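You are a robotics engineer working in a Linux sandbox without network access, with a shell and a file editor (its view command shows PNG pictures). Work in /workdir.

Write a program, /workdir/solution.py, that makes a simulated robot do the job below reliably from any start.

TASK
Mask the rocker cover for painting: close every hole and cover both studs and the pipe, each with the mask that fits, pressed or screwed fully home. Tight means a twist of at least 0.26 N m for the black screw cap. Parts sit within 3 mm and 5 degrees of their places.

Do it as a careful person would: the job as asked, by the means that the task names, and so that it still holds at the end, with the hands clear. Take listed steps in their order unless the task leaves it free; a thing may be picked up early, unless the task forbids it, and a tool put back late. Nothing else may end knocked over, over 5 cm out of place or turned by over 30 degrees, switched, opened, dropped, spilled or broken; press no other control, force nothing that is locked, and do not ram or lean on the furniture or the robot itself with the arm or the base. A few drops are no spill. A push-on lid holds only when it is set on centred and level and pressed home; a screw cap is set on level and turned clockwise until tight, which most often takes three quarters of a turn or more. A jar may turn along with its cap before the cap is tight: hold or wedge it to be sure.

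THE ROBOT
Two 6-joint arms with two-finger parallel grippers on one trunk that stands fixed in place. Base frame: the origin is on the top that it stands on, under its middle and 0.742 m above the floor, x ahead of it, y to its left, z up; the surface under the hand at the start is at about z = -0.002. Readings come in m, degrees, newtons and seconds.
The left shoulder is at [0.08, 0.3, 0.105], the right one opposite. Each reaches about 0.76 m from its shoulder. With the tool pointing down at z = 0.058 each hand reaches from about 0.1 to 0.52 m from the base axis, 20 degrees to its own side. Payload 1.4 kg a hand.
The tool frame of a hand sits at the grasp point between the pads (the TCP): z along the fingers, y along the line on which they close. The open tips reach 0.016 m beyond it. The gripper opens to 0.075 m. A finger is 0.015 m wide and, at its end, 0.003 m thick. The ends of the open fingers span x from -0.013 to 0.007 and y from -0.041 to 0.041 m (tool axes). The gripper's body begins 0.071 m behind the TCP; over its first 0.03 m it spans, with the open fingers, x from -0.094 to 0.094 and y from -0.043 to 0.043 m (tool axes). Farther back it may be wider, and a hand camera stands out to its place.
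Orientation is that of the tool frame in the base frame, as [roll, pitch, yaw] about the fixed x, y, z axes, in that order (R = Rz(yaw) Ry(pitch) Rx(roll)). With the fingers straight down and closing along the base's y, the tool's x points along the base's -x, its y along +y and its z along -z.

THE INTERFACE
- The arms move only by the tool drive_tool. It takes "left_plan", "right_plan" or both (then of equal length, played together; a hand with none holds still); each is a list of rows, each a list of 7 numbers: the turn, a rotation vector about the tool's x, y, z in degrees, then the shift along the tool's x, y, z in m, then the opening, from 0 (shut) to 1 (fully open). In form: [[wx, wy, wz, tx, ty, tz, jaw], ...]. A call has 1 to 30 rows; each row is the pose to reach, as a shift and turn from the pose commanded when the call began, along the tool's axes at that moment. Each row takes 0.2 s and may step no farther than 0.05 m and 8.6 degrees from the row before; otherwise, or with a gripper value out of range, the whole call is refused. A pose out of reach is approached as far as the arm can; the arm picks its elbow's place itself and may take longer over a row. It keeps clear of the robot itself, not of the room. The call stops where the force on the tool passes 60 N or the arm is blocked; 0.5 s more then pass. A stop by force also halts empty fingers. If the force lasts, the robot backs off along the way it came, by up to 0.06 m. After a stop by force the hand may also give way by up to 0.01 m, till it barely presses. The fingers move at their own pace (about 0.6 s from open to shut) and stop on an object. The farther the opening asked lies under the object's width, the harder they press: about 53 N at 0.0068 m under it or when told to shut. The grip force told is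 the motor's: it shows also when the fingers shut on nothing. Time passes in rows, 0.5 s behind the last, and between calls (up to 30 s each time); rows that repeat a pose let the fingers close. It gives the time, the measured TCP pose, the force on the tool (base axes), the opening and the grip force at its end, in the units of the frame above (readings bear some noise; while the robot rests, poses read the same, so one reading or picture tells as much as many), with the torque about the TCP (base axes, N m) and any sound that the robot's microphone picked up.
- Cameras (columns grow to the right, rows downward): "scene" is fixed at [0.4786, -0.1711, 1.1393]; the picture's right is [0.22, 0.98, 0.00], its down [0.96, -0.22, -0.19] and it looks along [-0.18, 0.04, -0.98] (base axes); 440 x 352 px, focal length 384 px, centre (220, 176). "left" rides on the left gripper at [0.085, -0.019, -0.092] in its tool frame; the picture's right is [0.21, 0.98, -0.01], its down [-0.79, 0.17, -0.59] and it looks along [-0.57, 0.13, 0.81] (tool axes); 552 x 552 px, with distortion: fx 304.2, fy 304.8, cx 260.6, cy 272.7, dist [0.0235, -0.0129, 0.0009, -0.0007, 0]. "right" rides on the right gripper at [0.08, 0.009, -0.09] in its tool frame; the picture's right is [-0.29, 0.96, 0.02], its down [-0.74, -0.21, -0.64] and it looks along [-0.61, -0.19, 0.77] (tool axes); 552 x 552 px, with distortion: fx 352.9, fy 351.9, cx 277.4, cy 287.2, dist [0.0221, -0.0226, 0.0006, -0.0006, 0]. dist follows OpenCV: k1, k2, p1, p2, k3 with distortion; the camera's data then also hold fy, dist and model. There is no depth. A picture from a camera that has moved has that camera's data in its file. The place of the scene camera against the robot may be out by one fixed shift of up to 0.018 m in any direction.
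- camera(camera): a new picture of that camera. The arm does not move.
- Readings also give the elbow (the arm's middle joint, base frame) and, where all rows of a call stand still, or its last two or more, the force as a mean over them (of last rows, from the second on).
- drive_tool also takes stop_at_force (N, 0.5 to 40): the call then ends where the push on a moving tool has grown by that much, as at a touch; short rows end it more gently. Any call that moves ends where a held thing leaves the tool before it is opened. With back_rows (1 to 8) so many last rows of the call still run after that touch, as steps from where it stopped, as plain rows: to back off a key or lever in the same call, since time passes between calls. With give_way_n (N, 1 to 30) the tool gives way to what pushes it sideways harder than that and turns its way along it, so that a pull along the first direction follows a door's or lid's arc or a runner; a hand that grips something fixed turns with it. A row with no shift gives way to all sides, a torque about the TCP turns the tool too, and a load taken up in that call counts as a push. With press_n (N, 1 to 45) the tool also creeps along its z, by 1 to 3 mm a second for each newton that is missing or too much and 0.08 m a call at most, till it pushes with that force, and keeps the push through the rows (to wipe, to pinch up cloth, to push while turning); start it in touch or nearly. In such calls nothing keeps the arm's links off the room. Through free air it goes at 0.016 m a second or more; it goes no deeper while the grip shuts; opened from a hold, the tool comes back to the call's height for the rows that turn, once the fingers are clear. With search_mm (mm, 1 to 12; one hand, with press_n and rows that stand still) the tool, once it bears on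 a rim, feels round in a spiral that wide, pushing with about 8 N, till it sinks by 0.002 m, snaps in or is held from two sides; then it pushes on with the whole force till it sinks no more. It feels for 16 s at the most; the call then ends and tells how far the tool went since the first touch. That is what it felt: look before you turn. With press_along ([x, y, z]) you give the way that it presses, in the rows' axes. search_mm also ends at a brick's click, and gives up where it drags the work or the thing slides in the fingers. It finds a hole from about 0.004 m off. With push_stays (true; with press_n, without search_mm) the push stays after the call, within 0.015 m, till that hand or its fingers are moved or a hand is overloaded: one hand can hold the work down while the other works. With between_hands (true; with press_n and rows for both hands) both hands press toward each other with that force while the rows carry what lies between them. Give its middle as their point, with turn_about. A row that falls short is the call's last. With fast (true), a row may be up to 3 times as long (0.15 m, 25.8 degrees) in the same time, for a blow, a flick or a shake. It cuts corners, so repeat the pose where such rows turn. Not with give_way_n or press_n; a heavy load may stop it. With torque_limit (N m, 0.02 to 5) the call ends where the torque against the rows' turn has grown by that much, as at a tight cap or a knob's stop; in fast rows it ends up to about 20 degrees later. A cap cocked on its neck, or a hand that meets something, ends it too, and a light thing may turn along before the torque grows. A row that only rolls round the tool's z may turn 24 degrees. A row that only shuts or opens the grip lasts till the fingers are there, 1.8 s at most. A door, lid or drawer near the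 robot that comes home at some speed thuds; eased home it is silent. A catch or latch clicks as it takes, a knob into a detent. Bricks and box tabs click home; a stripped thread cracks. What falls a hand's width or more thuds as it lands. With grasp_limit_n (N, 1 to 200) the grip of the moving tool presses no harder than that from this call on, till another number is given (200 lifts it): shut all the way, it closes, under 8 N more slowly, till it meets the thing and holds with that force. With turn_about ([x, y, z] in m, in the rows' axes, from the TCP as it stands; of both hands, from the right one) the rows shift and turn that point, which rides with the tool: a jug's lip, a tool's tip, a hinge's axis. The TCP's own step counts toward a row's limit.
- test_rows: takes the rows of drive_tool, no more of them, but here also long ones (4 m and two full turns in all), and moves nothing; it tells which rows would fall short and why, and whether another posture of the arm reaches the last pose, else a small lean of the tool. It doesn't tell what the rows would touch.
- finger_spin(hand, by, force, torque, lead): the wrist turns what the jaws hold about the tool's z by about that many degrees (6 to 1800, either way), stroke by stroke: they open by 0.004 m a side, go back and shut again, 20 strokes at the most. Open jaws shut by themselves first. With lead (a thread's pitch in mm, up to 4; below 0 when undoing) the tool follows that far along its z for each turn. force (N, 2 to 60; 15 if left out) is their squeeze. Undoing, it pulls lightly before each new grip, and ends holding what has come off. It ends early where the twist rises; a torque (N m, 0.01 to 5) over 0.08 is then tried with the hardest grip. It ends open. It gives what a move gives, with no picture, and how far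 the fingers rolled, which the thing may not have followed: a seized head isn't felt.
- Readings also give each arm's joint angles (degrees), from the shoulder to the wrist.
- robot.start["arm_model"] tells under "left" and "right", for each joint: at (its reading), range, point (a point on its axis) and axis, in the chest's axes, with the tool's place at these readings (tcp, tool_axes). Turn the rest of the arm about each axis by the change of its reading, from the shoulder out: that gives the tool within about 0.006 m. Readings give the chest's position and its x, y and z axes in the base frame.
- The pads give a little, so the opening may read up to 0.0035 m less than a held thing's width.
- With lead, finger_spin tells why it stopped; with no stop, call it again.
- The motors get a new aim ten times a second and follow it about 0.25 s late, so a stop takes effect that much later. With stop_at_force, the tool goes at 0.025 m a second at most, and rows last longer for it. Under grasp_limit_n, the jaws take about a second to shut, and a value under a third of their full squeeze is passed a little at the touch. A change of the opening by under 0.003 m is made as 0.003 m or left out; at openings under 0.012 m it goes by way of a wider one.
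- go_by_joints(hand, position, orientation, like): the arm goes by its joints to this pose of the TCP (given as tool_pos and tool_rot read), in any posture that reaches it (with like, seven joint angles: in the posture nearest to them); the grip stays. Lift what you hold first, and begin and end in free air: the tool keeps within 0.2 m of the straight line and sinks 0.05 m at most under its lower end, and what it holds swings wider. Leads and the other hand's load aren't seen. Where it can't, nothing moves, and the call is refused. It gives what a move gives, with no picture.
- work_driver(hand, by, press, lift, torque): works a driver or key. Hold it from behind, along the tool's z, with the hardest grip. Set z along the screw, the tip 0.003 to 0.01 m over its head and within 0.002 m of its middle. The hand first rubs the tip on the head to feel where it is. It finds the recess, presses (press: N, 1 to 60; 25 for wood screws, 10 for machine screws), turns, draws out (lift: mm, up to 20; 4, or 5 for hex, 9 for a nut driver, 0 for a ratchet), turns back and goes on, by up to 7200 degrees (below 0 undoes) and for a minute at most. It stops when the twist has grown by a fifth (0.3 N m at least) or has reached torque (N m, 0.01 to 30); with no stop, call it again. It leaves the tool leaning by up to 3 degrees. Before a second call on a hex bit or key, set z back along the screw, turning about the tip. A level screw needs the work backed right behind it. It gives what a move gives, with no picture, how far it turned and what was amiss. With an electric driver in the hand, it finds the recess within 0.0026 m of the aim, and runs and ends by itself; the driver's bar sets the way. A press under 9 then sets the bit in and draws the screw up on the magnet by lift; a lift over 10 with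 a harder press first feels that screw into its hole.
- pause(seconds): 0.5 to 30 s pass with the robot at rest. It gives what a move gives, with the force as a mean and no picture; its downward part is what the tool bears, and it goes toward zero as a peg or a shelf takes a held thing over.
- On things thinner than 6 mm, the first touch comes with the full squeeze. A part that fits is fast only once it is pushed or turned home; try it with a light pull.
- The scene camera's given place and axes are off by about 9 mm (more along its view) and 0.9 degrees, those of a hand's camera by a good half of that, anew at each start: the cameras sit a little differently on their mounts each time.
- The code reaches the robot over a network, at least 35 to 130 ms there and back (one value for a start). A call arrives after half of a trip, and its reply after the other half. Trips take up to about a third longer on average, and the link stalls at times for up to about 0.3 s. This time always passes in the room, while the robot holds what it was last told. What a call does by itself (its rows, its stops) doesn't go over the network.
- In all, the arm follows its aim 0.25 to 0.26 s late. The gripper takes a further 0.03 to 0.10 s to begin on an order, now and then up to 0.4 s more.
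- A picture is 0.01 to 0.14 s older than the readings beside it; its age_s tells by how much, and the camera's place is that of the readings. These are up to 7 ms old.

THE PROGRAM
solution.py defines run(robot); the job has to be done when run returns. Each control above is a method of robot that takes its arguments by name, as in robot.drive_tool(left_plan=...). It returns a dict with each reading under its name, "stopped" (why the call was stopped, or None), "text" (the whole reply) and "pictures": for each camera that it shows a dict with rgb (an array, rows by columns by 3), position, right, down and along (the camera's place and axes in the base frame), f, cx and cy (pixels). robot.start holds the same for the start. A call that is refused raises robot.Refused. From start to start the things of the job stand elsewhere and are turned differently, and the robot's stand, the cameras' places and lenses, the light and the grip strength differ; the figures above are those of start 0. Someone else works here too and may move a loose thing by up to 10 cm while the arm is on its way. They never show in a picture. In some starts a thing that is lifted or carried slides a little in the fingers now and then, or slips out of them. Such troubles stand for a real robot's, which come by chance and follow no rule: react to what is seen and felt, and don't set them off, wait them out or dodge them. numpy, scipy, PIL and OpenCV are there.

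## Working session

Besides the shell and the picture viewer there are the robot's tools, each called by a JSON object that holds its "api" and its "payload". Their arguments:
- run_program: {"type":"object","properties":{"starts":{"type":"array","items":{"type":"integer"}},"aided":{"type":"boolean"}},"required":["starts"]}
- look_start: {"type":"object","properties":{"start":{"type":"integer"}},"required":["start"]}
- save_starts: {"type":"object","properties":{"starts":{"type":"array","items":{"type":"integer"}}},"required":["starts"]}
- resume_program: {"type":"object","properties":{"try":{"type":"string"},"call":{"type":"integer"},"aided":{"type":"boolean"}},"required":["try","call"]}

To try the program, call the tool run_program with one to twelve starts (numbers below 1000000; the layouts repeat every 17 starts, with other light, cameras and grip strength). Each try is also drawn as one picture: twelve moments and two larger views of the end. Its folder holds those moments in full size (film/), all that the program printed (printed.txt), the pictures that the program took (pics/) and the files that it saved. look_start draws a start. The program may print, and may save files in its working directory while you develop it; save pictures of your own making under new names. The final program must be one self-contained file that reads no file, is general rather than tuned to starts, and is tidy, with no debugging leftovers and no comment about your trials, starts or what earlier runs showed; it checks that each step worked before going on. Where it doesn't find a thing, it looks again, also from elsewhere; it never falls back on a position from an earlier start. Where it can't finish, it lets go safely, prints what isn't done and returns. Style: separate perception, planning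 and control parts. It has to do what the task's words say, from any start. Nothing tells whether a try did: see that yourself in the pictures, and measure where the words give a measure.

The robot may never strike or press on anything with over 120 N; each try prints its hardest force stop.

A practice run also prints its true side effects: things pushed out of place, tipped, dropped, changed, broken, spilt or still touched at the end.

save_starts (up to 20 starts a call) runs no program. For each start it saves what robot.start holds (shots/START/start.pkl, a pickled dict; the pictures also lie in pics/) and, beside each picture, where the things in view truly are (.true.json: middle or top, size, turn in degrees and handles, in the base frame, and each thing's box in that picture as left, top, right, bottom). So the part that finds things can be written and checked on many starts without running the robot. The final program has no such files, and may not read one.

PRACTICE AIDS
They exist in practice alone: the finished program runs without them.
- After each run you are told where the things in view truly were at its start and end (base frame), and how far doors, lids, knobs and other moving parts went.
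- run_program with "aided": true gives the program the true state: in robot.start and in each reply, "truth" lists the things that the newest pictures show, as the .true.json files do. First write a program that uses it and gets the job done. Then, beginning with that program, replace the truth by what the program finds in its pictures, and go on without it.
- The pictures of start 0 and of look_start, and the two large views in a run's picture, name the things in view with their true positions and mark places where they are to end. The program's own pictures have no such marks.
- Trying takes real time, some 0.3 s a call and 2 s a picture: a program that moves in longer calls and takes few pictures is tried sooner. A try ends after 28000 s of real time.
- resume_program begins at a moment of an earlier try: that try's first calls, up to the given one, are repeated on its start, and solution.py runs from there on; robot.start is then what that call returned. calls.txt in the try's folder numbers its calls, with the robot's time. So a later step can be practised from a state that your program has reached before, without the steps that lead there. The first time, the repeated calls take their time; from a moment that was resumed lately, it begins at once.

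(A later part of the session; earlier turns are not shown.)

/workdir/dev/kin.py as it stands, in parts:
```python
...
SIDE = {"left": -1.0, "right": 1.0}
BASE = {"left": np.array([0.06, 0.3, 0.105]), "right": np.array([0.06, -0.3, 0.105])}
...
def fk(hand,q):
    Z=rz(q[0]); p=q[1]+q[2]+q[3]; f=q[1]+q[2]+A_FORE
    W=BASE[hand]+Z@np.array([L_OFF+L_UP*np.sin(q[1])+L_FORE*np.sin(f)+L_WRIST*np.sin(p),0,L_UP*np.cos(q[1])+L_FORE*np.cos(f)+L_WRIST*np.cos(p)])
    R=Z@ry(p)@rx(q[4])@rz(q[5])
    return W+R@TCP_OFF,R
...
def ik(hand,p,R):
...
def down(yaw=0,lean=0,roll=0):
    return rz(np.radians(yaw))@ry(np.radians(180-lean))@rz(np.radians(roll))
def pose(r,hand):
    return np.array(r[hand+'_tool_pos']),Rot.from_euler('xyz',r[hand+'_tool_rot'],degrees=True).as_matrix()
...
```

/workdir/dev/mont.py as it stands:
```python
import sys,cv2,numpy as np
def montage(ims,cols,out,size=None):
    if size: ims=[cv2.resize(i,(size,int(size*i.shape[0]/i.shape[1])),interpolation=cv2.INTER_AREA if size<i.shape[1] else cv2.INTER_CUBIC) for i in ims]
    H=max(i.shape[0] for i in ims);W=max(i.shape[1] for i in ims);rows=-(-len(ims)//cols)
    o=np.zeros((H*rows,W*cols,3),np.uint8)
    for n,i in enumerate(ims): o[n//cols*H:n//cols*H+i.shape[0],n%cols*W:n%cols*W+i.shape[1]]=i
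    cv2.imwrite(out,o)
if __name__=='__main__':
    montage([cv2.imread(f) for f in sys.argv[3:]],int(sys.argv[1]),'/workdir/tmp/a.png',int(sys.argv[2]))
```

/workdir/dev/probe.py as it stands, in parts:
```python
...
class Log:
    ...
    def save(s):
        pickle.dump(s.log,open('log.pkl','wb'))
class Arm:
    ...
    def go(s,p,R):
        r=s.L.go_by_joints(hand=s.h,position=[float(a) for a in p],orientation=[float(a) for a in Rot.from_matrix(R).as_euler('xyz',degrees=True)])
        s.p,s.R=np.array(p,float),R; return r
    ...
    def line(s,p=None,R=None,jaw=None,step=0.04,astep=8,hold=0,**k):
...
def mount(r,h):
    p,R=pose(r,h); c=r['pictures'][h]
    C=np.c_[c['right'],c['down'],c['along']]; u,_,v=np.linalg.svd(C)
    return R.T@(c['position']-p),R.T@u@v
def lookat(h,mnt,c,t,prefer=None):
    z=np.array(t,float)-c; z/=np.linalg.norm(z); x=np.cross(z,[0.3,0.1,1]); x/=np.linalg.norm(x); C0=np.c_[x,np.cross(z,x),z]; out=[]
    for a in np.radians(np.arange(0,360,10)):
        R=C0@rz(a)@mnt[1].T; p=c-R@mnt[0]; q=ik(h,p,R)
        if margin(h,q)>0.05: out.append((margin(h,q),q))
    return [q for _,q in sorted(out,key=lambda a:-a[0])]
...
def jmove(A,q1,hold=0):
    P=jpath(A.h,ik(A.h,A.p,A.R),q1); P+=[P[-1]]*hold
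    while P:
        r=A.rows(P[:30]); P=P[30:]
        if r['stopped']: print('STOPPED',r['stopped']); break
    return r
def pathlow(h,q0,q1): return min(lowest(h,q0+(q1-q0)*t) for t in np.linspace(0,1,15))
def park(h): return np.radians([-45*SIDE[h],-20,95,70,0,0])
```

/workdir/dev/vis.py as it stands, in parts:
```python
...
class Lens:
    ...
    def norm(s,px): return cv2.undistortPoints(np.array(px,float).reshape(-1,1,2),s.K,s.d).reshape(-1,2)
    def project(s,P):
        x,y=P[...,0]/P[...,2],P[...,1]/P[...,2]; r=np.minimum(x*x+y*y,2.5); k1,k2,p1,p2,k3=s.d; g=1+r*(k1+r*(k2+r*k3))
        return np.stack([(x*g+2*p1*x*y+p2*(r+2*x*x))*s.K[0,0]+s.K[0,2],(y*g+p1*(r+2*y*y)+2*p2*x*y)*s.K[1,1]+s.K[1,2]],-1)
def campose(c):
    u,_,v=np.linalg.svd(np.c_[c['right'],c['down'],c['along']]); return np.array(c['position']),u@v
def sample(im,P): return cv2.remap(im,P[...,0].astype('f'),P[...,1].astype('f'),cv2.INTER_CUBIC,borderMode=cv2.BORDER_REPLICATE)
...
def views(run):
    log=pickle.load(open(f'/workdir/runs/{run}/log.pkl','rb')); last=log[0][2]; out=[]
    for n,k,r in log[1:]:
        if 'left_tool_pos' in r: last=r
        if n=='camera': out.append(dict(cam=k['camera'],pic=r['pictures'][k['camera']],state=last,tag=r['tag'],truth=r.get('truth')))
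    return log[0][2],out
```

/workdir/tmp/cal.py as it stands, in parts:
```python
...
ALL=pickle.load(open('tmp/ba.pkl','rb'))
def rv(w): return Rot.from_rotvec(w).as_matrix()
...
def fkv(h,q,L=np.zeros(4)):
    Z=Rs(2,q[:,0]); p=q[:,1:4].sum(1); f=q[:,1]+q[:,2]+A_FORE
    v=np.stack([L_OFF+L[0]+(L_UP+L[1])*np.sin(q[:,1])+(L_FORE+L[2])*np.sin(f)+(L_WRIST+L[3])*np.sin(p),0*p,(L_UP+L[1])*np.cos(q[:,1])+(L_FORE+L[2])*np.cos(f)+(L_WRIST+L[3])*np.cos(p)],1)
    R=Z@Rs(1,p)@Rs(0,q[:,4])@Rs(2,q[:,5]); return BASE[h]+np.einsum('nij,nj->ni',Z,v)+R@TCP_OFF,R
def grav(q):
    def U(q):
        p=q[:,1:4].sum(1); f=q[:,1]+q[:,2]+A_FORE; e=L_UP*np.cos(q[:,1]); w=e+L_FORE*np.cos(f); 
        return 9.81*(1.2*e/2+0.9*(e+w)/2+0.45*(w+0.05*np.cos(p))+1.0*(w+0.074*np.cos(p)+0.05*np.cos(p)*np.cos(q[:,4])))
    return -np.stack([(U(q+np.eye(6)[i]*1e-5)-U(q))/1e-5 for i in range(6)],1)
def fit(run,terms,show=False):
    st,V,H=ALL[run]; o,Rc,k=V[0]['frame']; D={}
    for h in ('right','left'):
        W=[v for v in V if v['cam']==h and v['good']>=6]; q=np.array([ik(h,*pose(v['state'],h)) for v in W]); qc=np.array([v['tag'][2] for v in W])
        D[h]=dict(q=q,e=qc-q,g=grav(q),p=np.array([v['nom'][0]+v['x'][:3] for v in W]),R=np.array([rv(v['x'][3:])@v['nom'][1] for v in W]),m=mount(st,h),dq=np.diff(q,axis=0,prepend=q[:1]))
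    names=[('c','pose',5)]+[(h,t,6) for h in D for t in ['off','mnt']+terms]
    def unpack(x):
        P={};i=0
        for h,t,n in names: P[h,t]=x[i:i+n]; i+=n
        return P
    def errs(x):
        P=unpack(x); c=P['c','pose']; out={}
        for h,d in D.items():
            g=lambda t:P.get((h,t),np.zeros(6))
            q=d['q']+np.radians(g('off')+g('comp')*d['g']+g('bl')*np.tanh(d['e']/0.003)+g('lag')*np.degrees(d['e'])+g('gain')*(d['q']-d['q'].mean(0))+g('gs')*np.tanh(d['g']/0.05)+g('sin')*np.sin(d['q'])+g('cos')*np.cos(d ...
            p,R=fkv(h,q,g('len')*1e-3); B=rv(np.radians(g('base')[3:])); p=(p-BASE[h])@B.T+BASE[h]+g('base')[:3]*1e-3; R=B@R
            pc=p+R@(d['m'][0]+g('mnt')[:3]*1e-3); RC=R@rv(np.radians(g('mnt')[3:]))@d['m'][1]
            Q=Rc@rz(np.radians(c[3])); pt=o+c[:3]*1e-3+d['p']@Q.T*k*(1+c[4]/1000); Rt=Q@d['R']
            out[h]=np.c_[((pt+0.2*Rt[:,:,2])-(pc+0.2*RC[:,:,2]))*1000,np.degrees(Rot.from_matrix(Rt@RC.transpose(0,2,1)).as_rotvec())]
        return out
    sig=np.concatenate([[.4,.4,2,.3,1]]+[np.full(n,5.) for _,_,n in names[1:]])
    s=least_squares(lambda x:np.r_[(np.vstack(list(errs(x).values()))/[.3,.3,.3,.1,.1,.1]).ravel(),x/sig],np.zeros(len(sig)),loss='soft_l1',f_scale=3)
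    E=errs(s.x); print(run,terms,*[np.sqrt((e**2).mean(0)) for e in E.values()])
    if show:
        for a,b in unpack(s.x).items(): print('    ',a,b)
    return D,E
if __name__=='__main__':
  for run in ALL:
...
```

View /workdir/tmp/a.png

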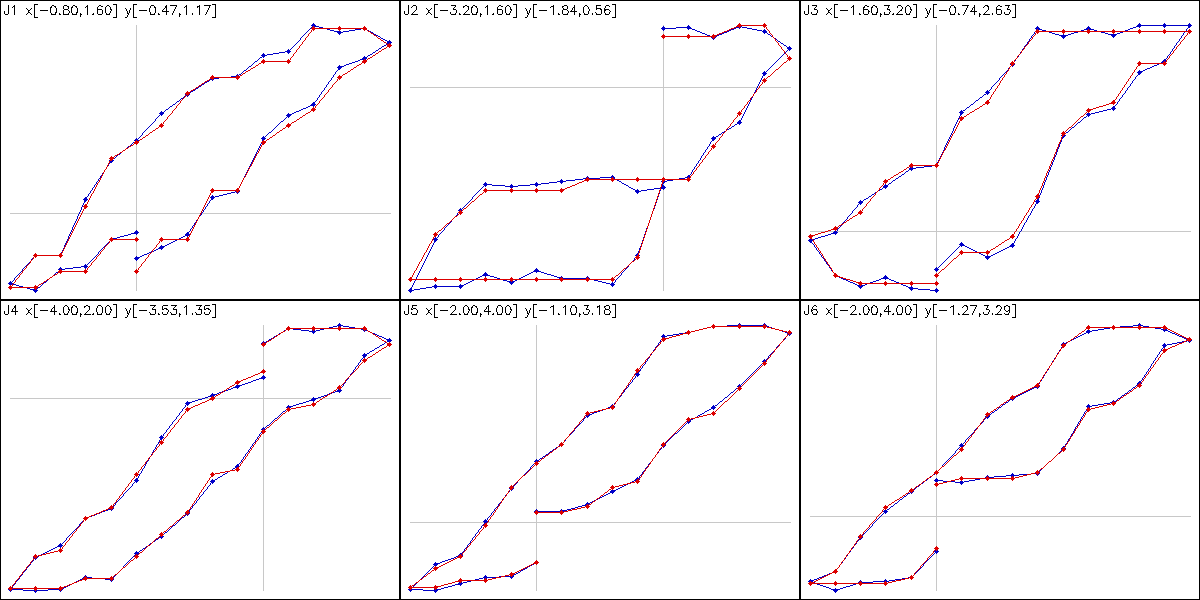

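```bash
cd /workdir; cat > solution.py <<'E'
import sys,os,time
sys.path.insert(0,'/workdir/dev')
from probe import *
def run(robot):
    L=Log(robot); arms={h:Arm(L,h) for h in ('right','left')}; rng=np.random.default_rng(1); A,B=arms['right'],arms['left']
    try:
        for h,a in arms.items(): a.go(*fk(h,park(h)))
        mnt={h:mount(robot.start,h) for h in arms}
        Q=lookat('left',mnt['left'],np.array([0.36,0.17,0.27]),[0.36,-0.15,0.27]); jmove(B,Q[0],4)
        for yaw,jaw in ((0,1),(0,.15),(90,1),(90,.15),(-70,.15),(45,.15)):
            R=down(yaw); q=ik('right',np.array([0.36,-0.15,0.13])+R@[0.02,0,0],R); print(np.degrees(q)); A.jaw=jaw; L.tag=('grip',yaw,jaw); jmove(A,q,4); L.camera(camera='left')
        A.jaw=1
        for h,a in arms.items(): jmove(a,park(h))
        for h,a in arms.items():
            jmove(a,ik(h,np.array([0.33,0.0,0.13]) if h=='right' else np.array([0.35,0.15,0.13]),down(55*SIDE[h],10)),4)
            for jaw in (1,.75,.5,.25,0.16,0,1):
                L.tag=('finger',h,jaw); a.line(jaw=jaw,hold=3); L.camera(camera=h)
            jmove(a,park(h))
        T=robot.start['truth']
        for h,xy in (('right',(0.34,-0.379)),('right',(.465,-.362)),('right',(.485,-.083)),('right',(.415,-.204)),('left',(.482,.434)),('left',(.597,.203)),('left',(.209,.438)),('left',(.481,.564))):
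            t=min(T,key=lambda t:np.linalg.norm(np.array(t['centre'][:2])-xy)); a=arms[h]; n=0
            for it in range(4000):
                el=np.radians(rng.uniform(20,50) if n<5 and it<2500 else rng.uniform(45,85)); az=rng.uniform(0,6.28); c=np.array(t['centre'])+np.array([np.cos(el)*np.cos(az),np.cos(el)*np.sin(az),np.sin(el)])*rng.uniform(0.17,0.3)
                Q=lookat(h,mnt[h],c,np.array(t['centre'])+rng.normal(0,0.04,3))
                if not Q: continue
                q=Q[rng.integers(len(Q))]; p,R=fk(h,q); u=(R@mnt[h][1]).T@(t['centre']-c)
                if u[1]/u[2]>-0.05 or pathlow(h,ik(h,a.p,a.R),q)<0.095 or np.linalg.norm((p-BASE[h])[:2])<0.17 or np.linalg.norm((c-BASE[h])[:2])<0.15: continue
                L.tag=('part',h,q,t); jmove(a,q,2); L.camera(camera=h); n+=1
                if n==8: break
            print(t['name'],n)
    finally: L.save()
E
```

```text
(no output)
```

{"api": "run_program", "payload": {"starts": [3], "aided": true}}

```text
start 3: the program ran to its end; ended at 329 s after 187 calls; force stops 0; side effects: none; picture: runs/008_start3/film.png
truly, at the start (base frame, m): blue bung middle [0.191, -0.038, 0.01], turned -10.0 degrees; blue bung middle [0.34, -0.379, 0.01], turned 156.0 degrees; blue bung middle [0.219, 0.218, 0.01], turned 6.0 degrees; blue bung middle [0.209, 0.438, 0.01], turned 142.0 degrees; yellow bung middle [0.477, -0.14, 0.001], turned 23.0 degrees; yellow bung middle [0.481, 0.564, 0.001], turned 137.0 degrees; yellow bung middle [0.465, -0.362, 0.001], turned -132.0 degrees; yellow bung middle [0.483, 0.51, 0.001], turned 151.0 degrees; green stud cap middle [0.415, -0.204, 0.025], turned -166.0 degrees; green stud cap middle [0.432, 0.47, 0.025], turned -148.0 degrees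; red pipe cap middle [0.482, 0.434, 0.028], turned -99.0 degrees; black screw cap middle [0.485, -0.083, 0.008], turned 158.0 degrees; orange sensor mask middle [0.597, 0.203, 0.007], turned 81.0 degrees; mask board middle [0.428, -0.263, 0.004], turned 86.0 degrees; mask board middle [0.419, 0.412, 0.004], turned 78.0 degrees; rocker cover middle [0.37, 0.108, 0.034], turned 82.0 degrees
truly, at the end (base frame, m): blue bung middle [0.191, -0.038, 0.01], turned -10.0 degrees; blue bung middle [0.34, -0.379, 0.01], turned 156.0 degrees; blue bung middle [0.219, 0.218, 0.01], turned 6.0 degrees; blue bung middle [0.209, 0.438, 0.01], turned 142.0 degrees; yellow bung middle [0.477, -0.14, 0.001], turned 23.0 degrees; yellow bung middle [0.481, 0.564, 0.001], turned 137.0 degrees; yellow bung middle [0.483, 0.51, 0.001], turned 151.0 degrees; green stud cap middle [0.415, -0.204, 0.025], turned -166.0 degrees; green stud cap middle [0.432, 0.47, 0.025], turned -148.0 degrees; red pipe cap middle [0.482, 0.434, 0.028], turned -99.0 degrees; black screw cap middle [0.485, -0.083, 0.008], turned 158.0 degrees; orange sensor mask middle [0.597, 0.203, 0.007], turned 81.0 degrees; mask board middle [0.428, -0.263, 0.004], turned 86.0 degrees; mask board middle [0.419, 0.412, 0.004], turned 78.0 degrees; rocker cover middle [0.37, 0.108, 0.034], turned 82.0 degrees
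[24.8424 18.8443 81.4039 79.7517  0.     24.8424]
[24.8424 18.8443 81.4039 79.7517  0.     24.8424]
[ 30.1137  16.4729  84.5293  78.9978  -0.     -59.8863]
[ 30.1137  16.4729  84.5293  78.9978  -0.     -59.8863]
[22.4656 13.4542 88.3644 78.1814  0.     92.4656]
[ 27.7789  19.1307  81.0198  79.8495  -0.     -17.2211]
blue bung 8
yellow bung 8
black screw cap 8
green stud cap 8
red pipe cap 8
orange sensor mask 8
blue bung 8
yellow bung 8
```

```bash
cd /workdir; cat > tmp/a.py <<'E'
import sys; sys.path.insert(0,'dev')
from vis import *; from mont import montage
st,V=views('008_start3')
montage([v['pic']['rgb'][...,::-1] for v in V[:6]],3,'tmp/a.png')
E
python3 tmp/a.py
```

```text
(no output)
```

View /workdir/tmp/a.png

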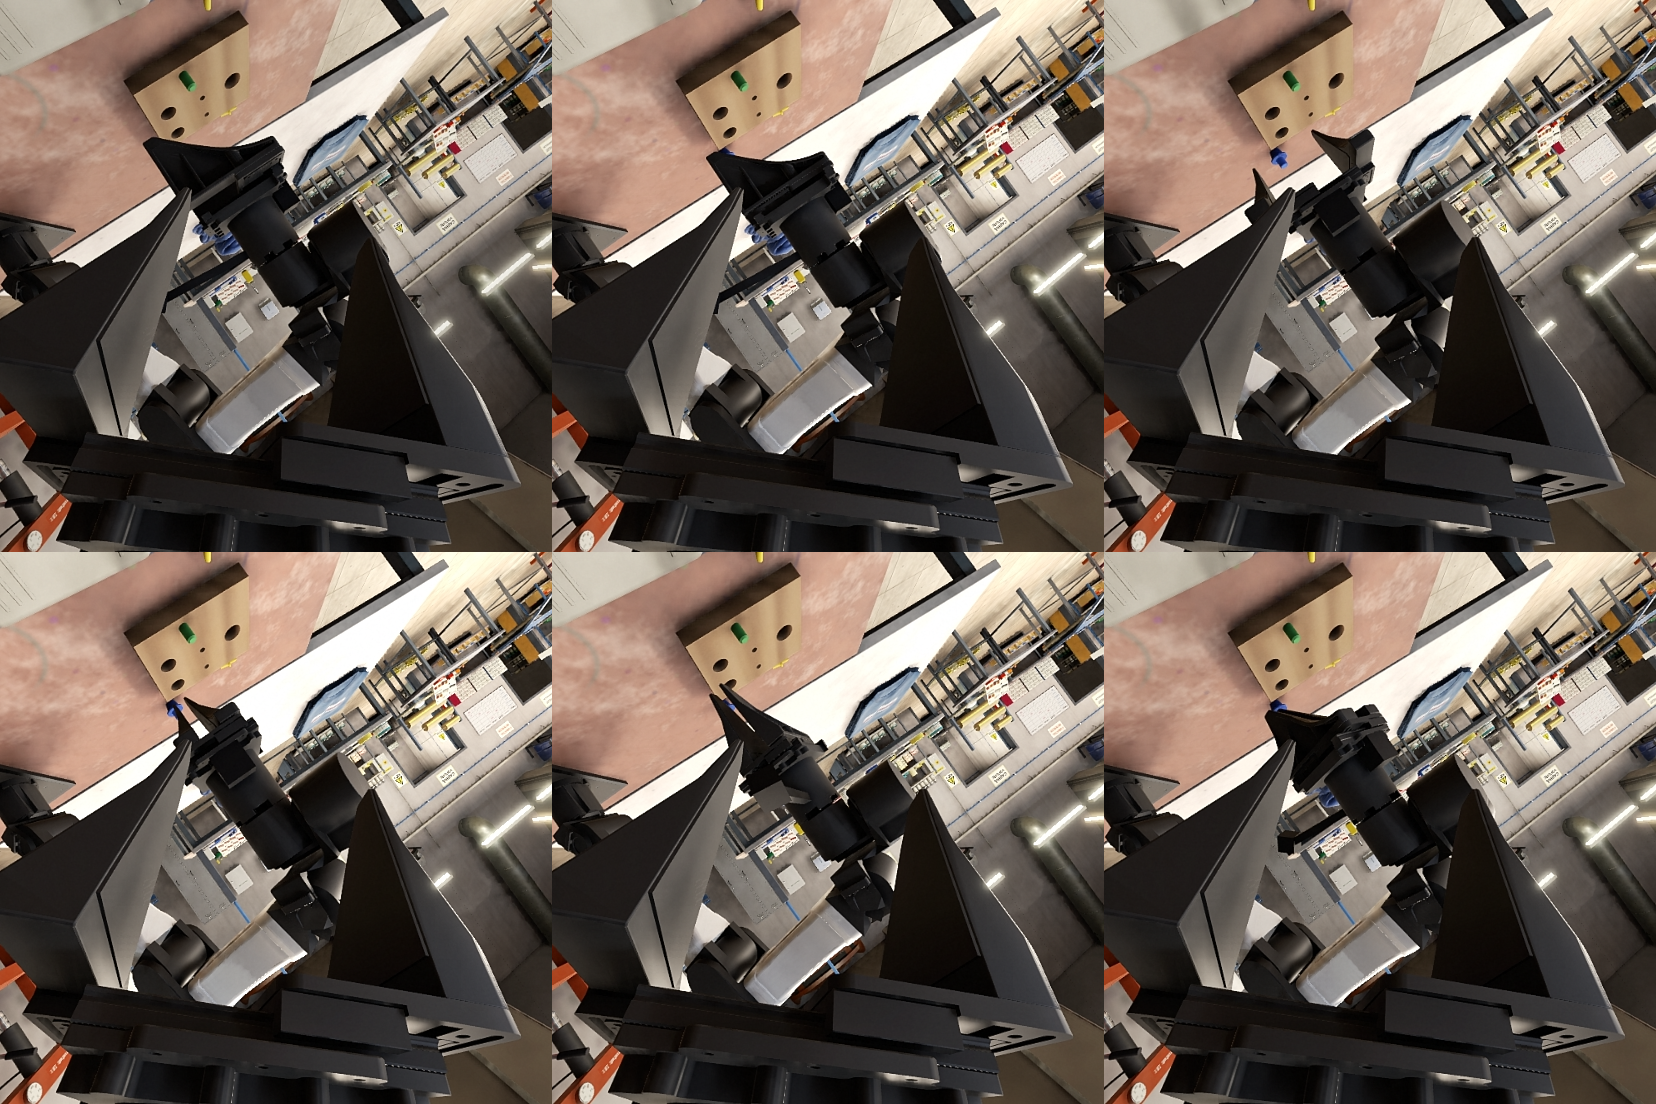

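```bash
cd /workdir; cat >> dev/vis.py <<'E'
def picq(pic,mnt,h):
    c,C=campose(pic); R=C@mnt[1].T; return ik(h,c-R@mnt[0],R)
def bestmount(V,h):
    P=[];Rr=[]
    for v in V:
        if v['cam']==h:
            p,R=pose(v['state'],h); c,C=campose(v['pic']); P.append(R.T@(c-p)); Rr.append(R.T@C)
    m=Rot.from_matrix(Rr).mean(); w=(m.inv()*Rot.from_matrix(Rr)).as_rotvec()
    return np.median(P,0),(m*Rot.from_rotvec(np.median(w,0))).as_matrix(),np.std(P,0)*1000,np.degrees(w.std(0))
E
sed -i "s/q=np.array(\[ik(h,\*pose(v\['state'\],h)) for v in W\])/q=np.array([picq(v['pic'],mount(st,h),h) for v in W])/" tmp/cal.py
cat > tmp/cal2.py <<'E'
import sys; sys.path.insert(0,'tmp')
from cal import *
st,V=views('008_start3'); print(bestmount(V,'left')[2:],bestmount(ALL['006_start3'][1],'left')[2:])
for run in ALL:
    b=['comp','base']
    for t in (['base'],b,b+['bl'],b+['lag'],b+['lag','bl'],b+['bl','gs'],b+['bl','gain'],b+['bl','len']): fit(run,t,'gs' in t)
E
python3 tmp/cal2.py
```

```text
(array([0.12, 0.23, 0.17]), array([0.07, 0.08, 0.06])) (array([0.57, 1.18, 0.96]), array([0.37, 0.42, 0.39]))
005_start0 ['base'] [0.62 0.85 0.46 0.21 0.21 0.28] [0.76 0.77 0.65 0.25 0.3  0.34]
005_start0 ['comp', 'base'] [0.63 0.79 0.41 0.18 0.17 0.27] [0.73 0.78 0.55 0.21 0.28 0.34]
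005_start0 ['comp', 'base', 'bl'] [0.46 0.67 0.35 0.12 0.12 0.15] [0.41 0.55 0.38 0.16 0.15 0.14]
005_start0 ['comp', 'base', 'lag'] [0.41 0.54 0.27 0.09 0.1  0.11] [0.36 0.38 0.33 0.1  0.1  0.08]
005_start0 ['comp', 'base', 'lag', 'bl'] [0.44 0.47 0.25 0.08 0.1  0.1 ] [0.34 0.3  0.32 0.09 0.1  0.08]
005_start0 ['comp', 'base', 'bl', 'gs'] [0.39 0.61 0.33 0.11 0.11 0.14] [0.4  0.54 0.37 0.16 0.14 0.15]
     ('c', 'pose') [ 0.03 -0.    0.25 -0.13  0.77]
     ('right', 'off') [ 0.04  0.17 -0.22 -0.28 -0.44 -2.84]
     ('right', 'mnt') [-0.91 -2.01  4.45 -0.35 -0.47  1.38]
     ('right', 'comp') [ 0.    0.06  0.09  0.21  0.05 -0.  ]
     ('right', 'base') [-0.99 -0.32 -1.19 -0.04 -1.02  0.04]
     ('right', 'bl') [-0.11 -0.03 -0.01 -0.07 -0.23 -0.2 ]
     ('right', 'gs') [ 0.    0.17 -0.22  0.17  0.18 -0.  ]
     ('left', 'off') [ 0.33  0.08 -0.23 -0.54  1.51  0.63]
     ('left', 'mnt') [-1.41  1.17  9.19  0.28  0.35 -1.52]
     ('left', 'comp') [-0.    0.05  0.1   0.35  0.27 -0.  ]
     ('left', 'base') [-4.55  1.1  -0.37  0.45 -0.92  0.33]
     ('left', 'bl') [-0.17 -0.06 -0.03 -0.12 -0.19 -0.32]
     ('left', 'gs') [ 0.    0.08 -0.23 -0.08  0.06  0.  ]
005_start0 ['comp', 'base', 'bl', 'gain'] [0.45 0.64 0.35 0.12 0.12 0.13] [0.41 0.54 0.35 0.15 0.14 0.14]
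005_start0 ['comp', 'base', 'bl', 'len'] [0.47 0.65 0.34 0.12 0.12 0.15] [0.43 0.51 0.37 0.16 0.15 0.14]
006_start2 ['base'] [1.43 1.24 1.19 0.57 0.48 0.74] [2.   1.84 1.34 0.54 0.72 0.73]
006_start2 ['comp', 'base'] [1.31 1.17 1.15 0.5  0.47 0.75] [1.74 1.68 1.31 0.57 0.64 0.76]
006_start2 ['comp', 'base', 'bl'] [0.9  0.86 0.62 0.3  0.27 0.36] [1.32 1.29 0.89 0.37 0.36 0.34]
006_start2 ['comp', 'base', 'lag'] [0.73 0.7  0.47 0.21 0.18 0.15] [1.49 1.14 0.78 0.28 0.29 0.19]
006_start2 ['comp', 'base', 'lag', 'bl'] [0.59 0.65 0.47 0.19 0.16 0.15] [1.51 0.95 0.67 0.26 0.25 0.19]
006_start2 ['comp', 'base', 'bl', 'gs'] [0.89 0.8  0.65 0.29 0.27 0.36] [1.13 1.3  0.95 0.38 0.32 0.34]
     ('c', 'pose') [-0.13 -0.05 -0.05  0.13  4.94]
     ('right', 'off') [-0.33  0.31 -0.78  3.52 -1.65  0.27]
     ('right', 'mnt') [ 0.61  0.48 -3.61  0.06 -0.24 -0.59]
     ('right', 'comp') [-0.    0.06  0.23  0.21  0.74 -0.  ]
     ('right', 'base') [10.55 -1.28 -2.43 -0.41 -0.74 -0.33]
     ('right', 'bl') [-0.21 -0.09  0.04 -0.19 -0.42 -0.64]
     ('right', 'gs') [-0.    0.31 -0.78  0.07  0.14  0.  ]
     ('left', 'off') [-0.19  0.37 -0.88  3.08  1.39 -2.7 ]
     ('left', 'mnt') [-7.07 -0.92  9.06  0.28  0.39  0.96]
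     ('left', 'comp') [-0.    0.08  0.53  1.33  1.26 -0.  ]
     ('left', 'base') [17.96 10.19  2.74 -0.1  -1.1  -0.19]
     ('left', 'bl') [-0.15 -0.17 -0.18 -0.4  -0.49 -0.74]
     ('left', 'gs') [-0.    0.37 -0.88 -0.35  0.33  0.  ]
006_start2 ['comp', 'base', 'bl', 'gain'] [0.87 0.86 0.6  0.29 0.28 0.36] [1.17 1.15 0.94 0.34 0.3  0.34]
006_start2 ['comp', 'base', 'bl', 'len'] [0.89 0.85 0.61 0.3  0.27 0.36] [1.15 0.99 0.71 0.35 0.39 0.33]
006_start3 ['base'] [0.89 0.75 0.69 0.22 0.24 0.28] [0.94 0.76 0.51 0.2  0.24 0.28]
006_start3 ['comp', 'base'] [0.86 0.75 0.62 0.21 0.23 0.28] [0.87 0.73 0.46 0.18 0.23 0.29]
006_start3 ['comp', 'base', 'bl'] [0.62 0.52 0.47 0.13 0.14 0.13] [0.54 0.41 0.3  0.12 0.13 0.13]
006_start3 ['comp', 'base', 'lag'] [0.62 0.53 0.45 0.1  0.11 0.1 ] [0.47 0.39 0.27 0.1  0.1  0.1 ]
006_start3 ['comp', 'base', 'lag', 'bl'] [0.5  0.41 0.46 0.09 0.1  0.08] [0.41 0.35 0.26 0.09 0.09 0.09]
006_start3 ['comp', 'base', 'bl', 'gs'] [0.63 0.53 0.47 0.13 0.14 0.13] [0.5  0.4  0.3  0.11 0.13 0.13]
     ('c', 'pose') [ 0.04  0.06  0.28 -0.14  0.35]
     ('right', 'off') [ 0.12  0.18 -0.28 -1.16 -1.13  3.08]
     ('right', 'mnt') [-11.18   0.6    2.19   0.51   0.23  -0.15]
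     ('right', 'comp') [0.   0.04 0.1  0.25 0.23 0.  ]
     ('right', 'base') [-3.51 -7.48 -0.   -0.44 -0.85  0.13]
     ('right', 'bl') [-0.17 -0.03  0.   -0.11 -0.17 -0.27]
     ('right', 'gs') [ 0.    0.18 -0.28 -0.06  0.06  0.  ]
     ('left', 'off') [ 0.22  0.47 -0.09 -0.34  0.63  2.48]
     ('left', 'mnt') [-0.14  1.35  2.27 -0.13  0.41 -0.28]
     ('left', 'comp') [ 0.    0.05 -0.02  0.43  0.6   0.  ]
     ('left', 'base') [-3.67 -2.52 -1.74  0.05 -1.04  0.21]
     ('left', 'bl') [-0.16 -0.05 -0.01 -0.1  -0.17 -0.22]
     ('left', 'gs') [-0.    0.05 -0.09  0.08  0.06  0.  ]
006_start3 ['comp', 'base', 'bl', 'gain'] [0.6  0.51 0.44 0.12 0.13 0.14] [0.5  0.42 0.3  0.11 0.12 0.13]
006_start3 ['comp', 'base', 'bl', 'len'] [0.61 0.52 0.47 0.13 0.14 0.13] [0.5  0.41 0.32 0.11 0.12 0.13]
```

```bash
cd /workdir; cat > tmp/a.py <<'E'
import sys; sys.path.insert(0,'dev')
from vis import *; from mont import montage
st,V=views('008_start3')
F=[v for v in V if v['tag'][0]=='finger']
print([v['state'][v['cam']+'_opening'] for v in F])
ims=[]
for v in [F[i] for i in (2,4,5,9,11,12)]:
    im=v['pic']['rgb'][...,::-1]; im=(255*(im/255.)**0.6).astype('u1')
    ims.append(cv2.resize(im[160:330,195:375],None,fx=3,fy=3,interpolation=cv2.INTER_CUBIC))
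montage(ims,3,'tmp/a.png')
E
python3 tmp/a.py
```

```text
[0.0745, 0.0564, 0.0375, 0.0186, 0.0116, 0.0, 0.0751, 0.0751, 0.0559, 0.0381, 0.0189, 0.0119, 0.0, 0.0751]
```

View /workdir/tmp/a.png

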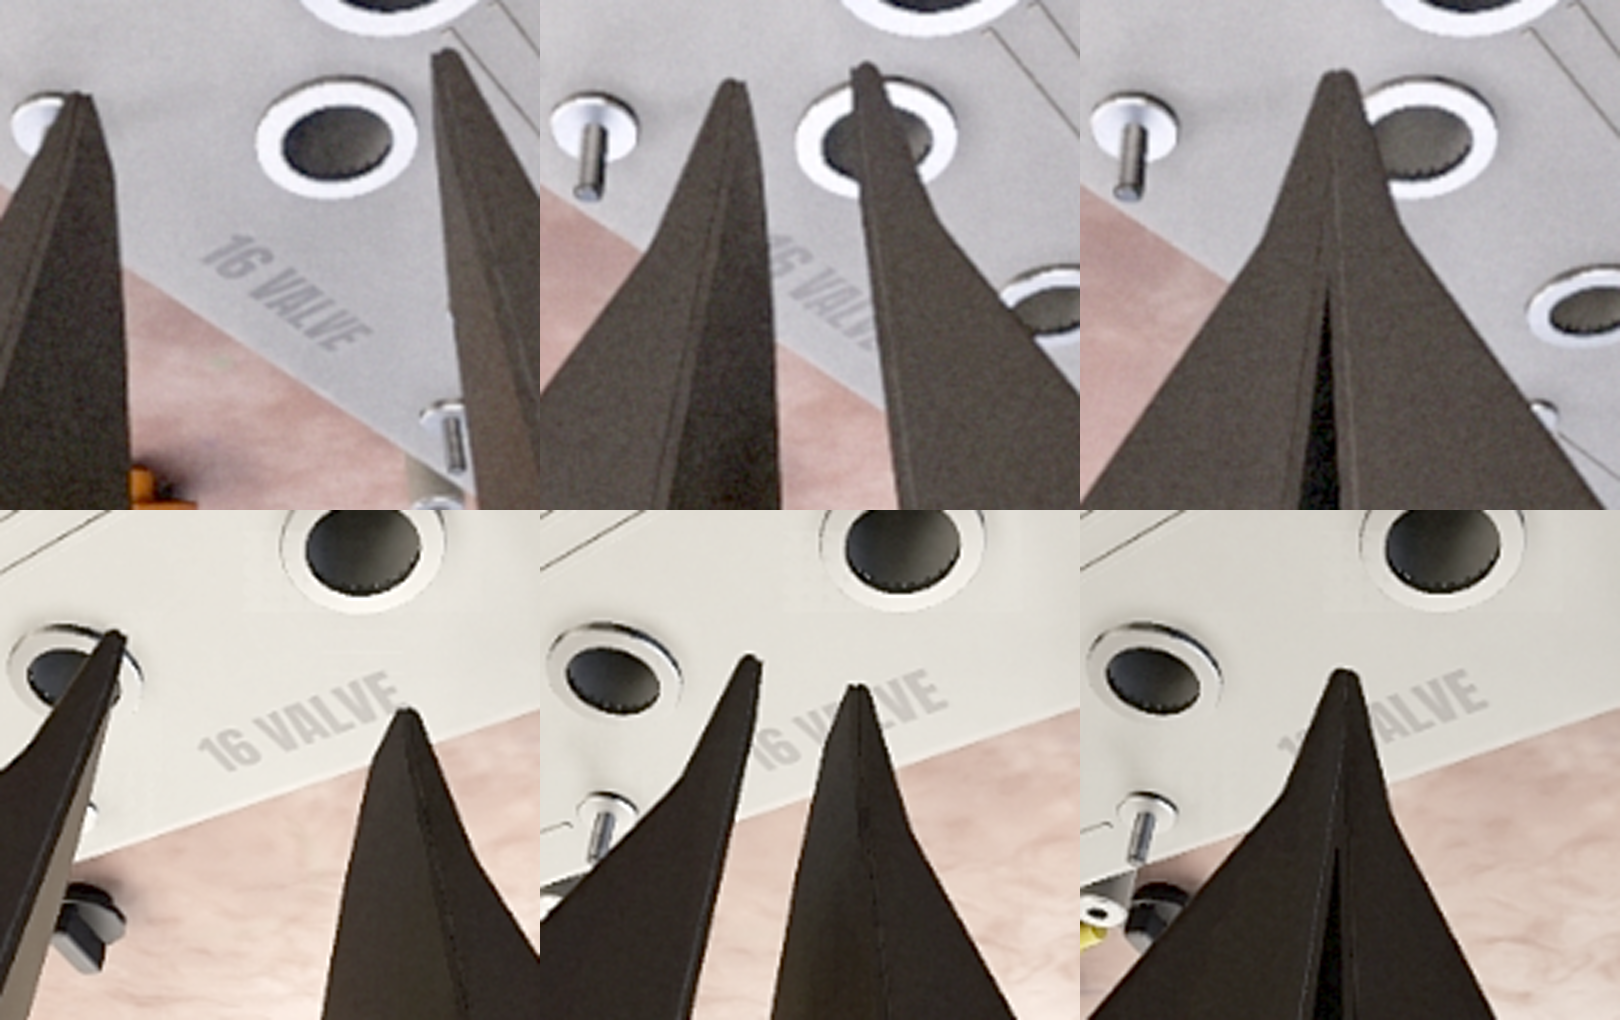

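```bash
cd /workdir; mkdir -p src; cat > src/00_geometry.py <<'E'
"""Mask a rocker cover for painting with two soft six-joint arms.

Lengths are in metres and angles in radians. Poses are 4 x 4 matrices. The world frame lies
close to the robot's base frame, but is level and has z = 0 on the bench.
"""
import itertools
from dataclasses import dataclass, field

import cv2
import numpy as np
from scipy.spatial.transform import Rotation

MM = 0.001
DEG = np.pi / 180
UP = np.array([0.0, 0.0, 1.0])
HANDS = ("left", "right")


# ======================================================================================
# Geometry
# ======================================================================================

def shift(x=0.0, y=0.0, z=0.0):
    """Translation; the arguments may be arrays."""
    pose = np.tile(np.eye(4), np.broadcast(x, y, z).shape + (1, 1))
    pose[..., 0, 3], pose[..., 1, 3], pose[..., 2, 3] = x, y, z
    return pose


def turn(axis, angle):
    """Rotation about "x", "y" or "z"; the angle may be an array."""
    i, j = {"x": (1, 2), "y": (2, 0), "z": (0, 1)}[axis]
    pose = np.tile(np.eye(4), np.shape(angle) + (1, 1))
    pose[..., i, i] = pose[..., j, j] = np.cos(angle)
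    pose[..., j, i], pose[..., i, j] = np.sin(angle), -np.sin(angle)
    return pose


def to_pose(twist):
    """Pose from a shift and a rotation vector."""
    twist = np.array(twist, float)
    pose = shift(*np.moveaxis(twist[..., :3], -1, 0))
    rotation = Rotation.from_rotvec(twist[..., 3:].reshape(-1, 3)).as_matrix()
    pose[..., :3, :3] = rotation.reshape(twist.shape[:-1] + (3, 3))
    return pose


def to_twist(pose):
    """Shift and rotation vector of a pose."""
    rotation = Rotation.from_matrix(pose[..., :3, :3].reshape(-1, 3, 3)).as_rotvec()
    return np.concatenate([pose[..., :3, 3], rotation.reshape(pose.shape[:-2] + (3,))], -1)


def inverse(pose):
    return np.linalg.inv(pose)


def apply(pose, points):
    """Points (n x 3) moved by one pose or by each of several."""
    return points @ np.swapaxes(pose[..., :3, :3], -1, -2) + pose[..., None, :3, 3]


def turned_about(pose, point, rotation):
    """The pose after a turn, given as a rotation vector, about a point."""
    return shift(*point) @ to_pose(np.r_[0, 0, 0, rotation]) @ shift(*-point) @ pose


def norm(vectors):
    return np.linalg.norm(vectors, axis=-1)


def unit(vectors):
    return vectors / np.maximum(norm(vectors), 1e-12)[..., None]


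def angle_between(a, b):
    return np.arccos(np.clip(np.sum(unit(a) * unit(b), -1), -1, 1))


def circle(radius, count):
    angles = np.arange(count) * 2 * np.pi / count
    return radius * np.c_[np.cos(angles), np.sin(angles)]


# ======================================================================================
# The arms' nominal kinematics
# ======================================================================================

SHOULDER_OFFSET, UPPER_ARM, FOREARM, WRIST = 0.02, 0.264, 0.25224, 0.074
FOREARM_BEND = -13.76 * DEG
TCP_OFFSET = np.array([0.044, 0.0, 0.1663])
JOINT_LOW = np.array([-146, -88, 2, -88, -88, -118]) * DEG
JOINT_HIGH = np.array([146, 118, 175, 88, 88, 118]) * DEG
JOINT_STIFFNESS = np.array([80.0, 80.0, 80.0, 10.0, 10.0, 10.0])
FULL_OPENING = 0.075


def link_frames(q):
    """Frames of shoulder, elbow, wrist pitch, wrist centre and tool, from the arm's root."""
    q = np.moveaxis(q, -1, 0)
    shoulder = turn("z", q[0]) @ shift(SHOULDER_OFFSET) @ turn("y", q[1])
    elbow = shoulder @ shift(z=UPPER_ARM) @ turn("y", q[2] + FOREARM_BEND)
    pitch = elbow @ shift(z=FOREARM) @ turn("y", q[3] - FOREARM_BEND)
    wrist = pitch @ shift(z=WRIST) @ turn("x", q[4])
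    return shoulder, elbow, pitch, wrist, wrist @ turn("z", q[5]) @ shift(*TCP_OFFSET)


def forward(q):
    return link_frames(q)[-1]


def solve_joints(tool):
    """Joint angles that give these tool poses; NaN where the arm is too short."""
    wrist = tool[..., :3, 3] - tool[..., :3, :3] @ TCP_OFFSET
    yaw = np.arctan2(wrist[..., 1], wrist[..., 0])
    local = turn("z", -yaw) @ tool
    pitch = np.arctan2(local[..., 0, 2], local[..., 2, 2]) % (2 * np.pi)
    swing = -np.arcsin(np.clip(local[..., 1, 2], -1, 1))
    roll = np.arctan2(local[..., 1, 0], local[..., 1, 1])
    out = norm(wrist[..., :2]) - SHOULDER_OFFSET - WRIST * np.sin(pitch)
    up = wrist[..., 2] - WRIST * np.cos(pitch)
    cosine = (out ** 2 + up ** 2 - UPPER_ARM ** 2 - FOREARM ** 2) / (2 * UPPER_ARM * FOREARM)
    bend = np.arccos(np.where(np.abs(cosine) < 1, cosine, np.nan))
    lift = np.arctan2(out, up) - np.arctan2(FOREARM * np.sin(bend), UPPER_ARM + FOREARM * np.cos(bend))
    elbow = bend - FOREARM_BEND
    return np.stack([yaw, lift, elbow, pitch - lift - elbow, swing, roll], -1)


def joint_room(q):
    """Angle left to the nearest joint limit or to a stretched elbow; negative if out of reach."""
    room = np.minimum(q - JOINT_LOW, JOINT_HIGH - q).min(-1)
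    return np.nan_to_num(np.minimum(room, (q[..., 2] + FOREARM_BEND - 15 * DEG) / 2), nan=-1.0)


def jacobian(q, point=np.zeros(3)):
    """Motion of a point of the tool, and the tool's turn, for each joint, in the root's axes."""
    shoulder, elbow, pitch, wrist, tool = link_frames(q)
    tip = apply(tool, point[None])[0]
    axes = np.array([UP, shoulder[:3, 1], elbow[:3, 1], pitch[:3, 1], wrist[:3, 0], wrist[:3, 2]])
    origins = np.array([np.zeros(3)] + [frame[:3, 3] for frame in (shoulder, elbow, pitch, wrist, wrist)])
    return np.vstack([np.cross(axes, tip - origins).T, axes.T])


def gravity_torques(q):
    """Rough torque of the arm's own weight about each joint, in N m."""
    pitch = q[..., 1:4].sum(-1)
    wrist = (0.95 + 0.5 * np.cos(q[..., 4])) * np.sin(pitch)
    elbow = wrist + 4.7 * np.sin(q[..., 1] + q[..., 2] + FOREARM_BEND)
    shoulder = elbow + 7.6 * np.sin(q[..., 1])
    swing = 0.5 * np.cos(pitch) * np.sin(q[..., 4])
    return np.stack([0 * pitch, shoulder, elbow, wrist, swing, 0 * pitch], -1)


E
cat > dev/build.sh <<'E'
#!/bin/sh
# build.sh            -> dev/core.py (for experiments)
# build.sh final      -> also solution.py
cd /workdir; cat src/*.py > dev/core.py
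if [ "$1" = final ]; then cp dev/core.py solution.py; fi
E
chmod +x dev/build.sh; dev/build.sh
cat > tmp/true8.py <<'E'
# true camera poses of run 008 from the offline fit of run 006 (same start)
import sys; sys.path.insert(0,'tmp')
import cal; from cal import *
src=open('tmp/cal.py').read().replace('return D,E','return D,unpack(s.x)').split("if __name__")[0]; exec(src)
D,P=fit('006_start3',['comp','base','bl','lag'])
st,V=views('008_start3'); o,Rc,k=ALL['006_start3'][1][0]['frame']
def true(h,q):
    g=lambda t:P[h,t]
    q=q[None]; q=q+np.radians(g('off')+g('comp')*grav(q)); p,R=fkv(h,q); B=rv(np.radians(g('base')[3:])); T=np.eye(4); T[:3,3]=((p-BASE[h])@B.T+BASE[h]+g('base')[:3]*1e-3)[0]-[0,0,o[2]+P['c','pose'][2]*1e-3]; T[:3,:3]=B@R[0]
    M=np.eye(4); M[:3,3]=D[h]['m'][0]+g('mnt')[:3]*1e-3; M[:3,:3]=rv(np.radians(g('mnt')[3:]))@D[h]['m'][1]; return T,M
for v in V:
    h=v['cam']; T,M=true(h,picq(v['pic'],D[h]['m'],h)); v['T']=T@M; v['M']=M; v['Tr']=true('right',ik('right',*pose(v['state'],'right')))[0]
pickle.dump((k,V),open('tmp/v8.pkl','wb')); print(k)
from mont import montage
ims=[]
for i,ax in ((1,0),(4,1),(2,1)):
    v=V[i]; a,b=np.meshgrid(np.arange(720)/3-120,np.arange(540)/3-150); Pt=np.zeros(a.shape+(3,)); Pt[...,ax]=a/1000; Pt[...,2]=b/1000
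    X=np.linalg.inv(v['T'])@v['Tr']; uv=Lens(v['pic']).project(Pt@X[:3,:3].T+X[:3,3]); im=(255*(sample(v['pic']['rgb'],uv)[...,::-1]/255.)**0.5).astype('u1').copy()
    for g in range(0,720,60): im[::3,g]=(0,255,0)
    for g in range(30,540,60): im[g,::3]=(0,255,0)
    cv2.circle(im,(360,450),3,(0,0,255),-1); ims.append(im); print(np.linalg.inv(X)[:3,3])
montage(ims,2,'tmp/a.png')
E
python3 tmp/true8.py
```

```text
006_start3 ['comp', 'base', 'bl', 'lag'] [0.5  0.41 0.46 0.09 0.1  0.08] [0.41 0.35 0.26 0.09 0.09 0.09]
0.9846153846153846
[-0.01  0.32 -0.14]
[ 0.29  0.1  -0.15]
[-0.34  0.02 -0.15]
```

View /workdir/tmp/a.png

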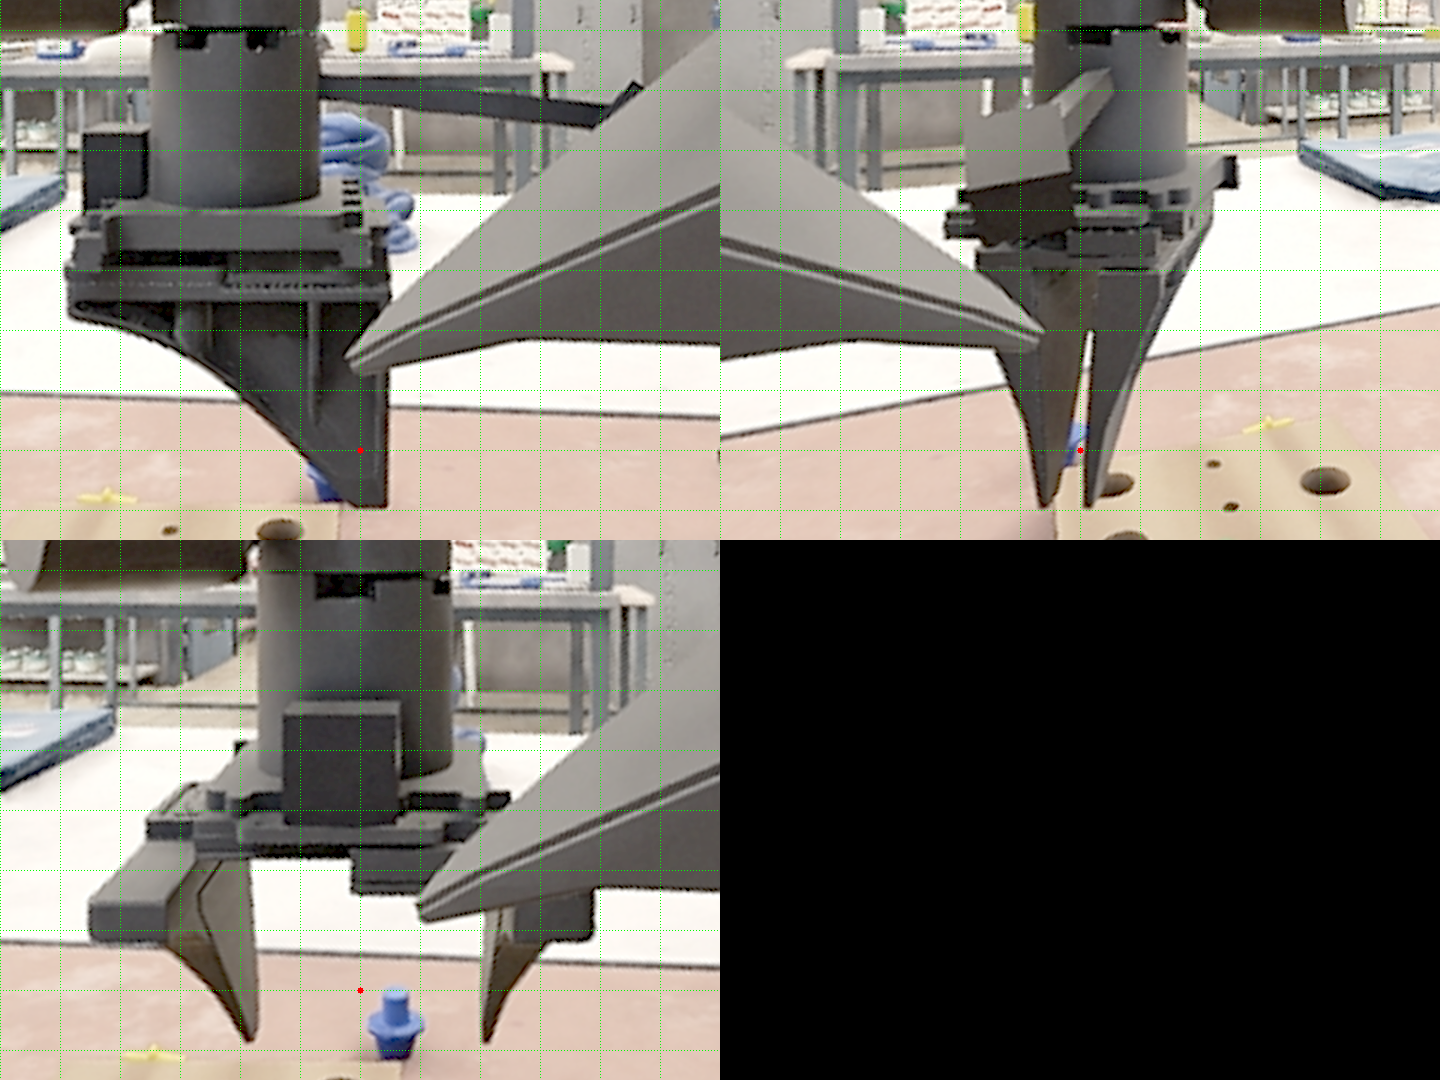

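```bash
cd /workdir; cat > tmp/a.py <<'E'
import sys; sys.path.insert(0,'dev')
from vis import *; from mont import montage
k,V=pickle.load(open('tmp/v8.pkl','rb')); ims=[]
for name,n in (('blue',2),('yellow',2),('black',3),('green',1),('red',1),('orange',7)):
    W=[]
    for v in V:
        if v['tag'][0]=='part' and v['tag'][3]['name'].startswith(name):
            t=v['tag'][3]; c=np.array(t['centre'])+[0,0,0.007]; d=c-v['T'][:3,3]; D=np.linalg.norm(d); d/=D; el=-np.degrees(np.arcsin(d[2])); W.append((el*(-1 if name=='yellow' else 1)+D*100,el,c,d,v))
    W.sort(key=lambda a:a[0])
    for _,el,c,d,v in W[:n]:
        x=np.cross(d,[0,0,1]); x/=np.linalg.norm(x); y=np.cross(d,x); a,b=np.meshgrid((np.arange(360)-180)/6000*k,(np.arange(300)-150)/6000*k)
        P=c+a[...,None]*x+b[...,None]*y; X=np.linalg.inv(v['T']); im=sample(v['pic']['rgb'],Lens(v['pic']).project(P@X[:3,:3].T+X[:3,3]))[...,::-1].copy()
        if name=='black': im=(255*(im/255.)**0.55).astype('u1')
        for g in range(0,360,60): im[::5,g]=(255,255,255)
        for g in range(30,300,60): im[g,::5]=(255,255,255)
        cv2.putText(im,f'el{el:.0f} az{np.degrees(np.arctan2(d[1],d[0])):.0f}',(3,15),0,.5,(0,0,0)); ims.append(im)
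montage(ims,4,'tmp/a.png')
E
python3 tmp/a.py
```

```text
(no output)
```

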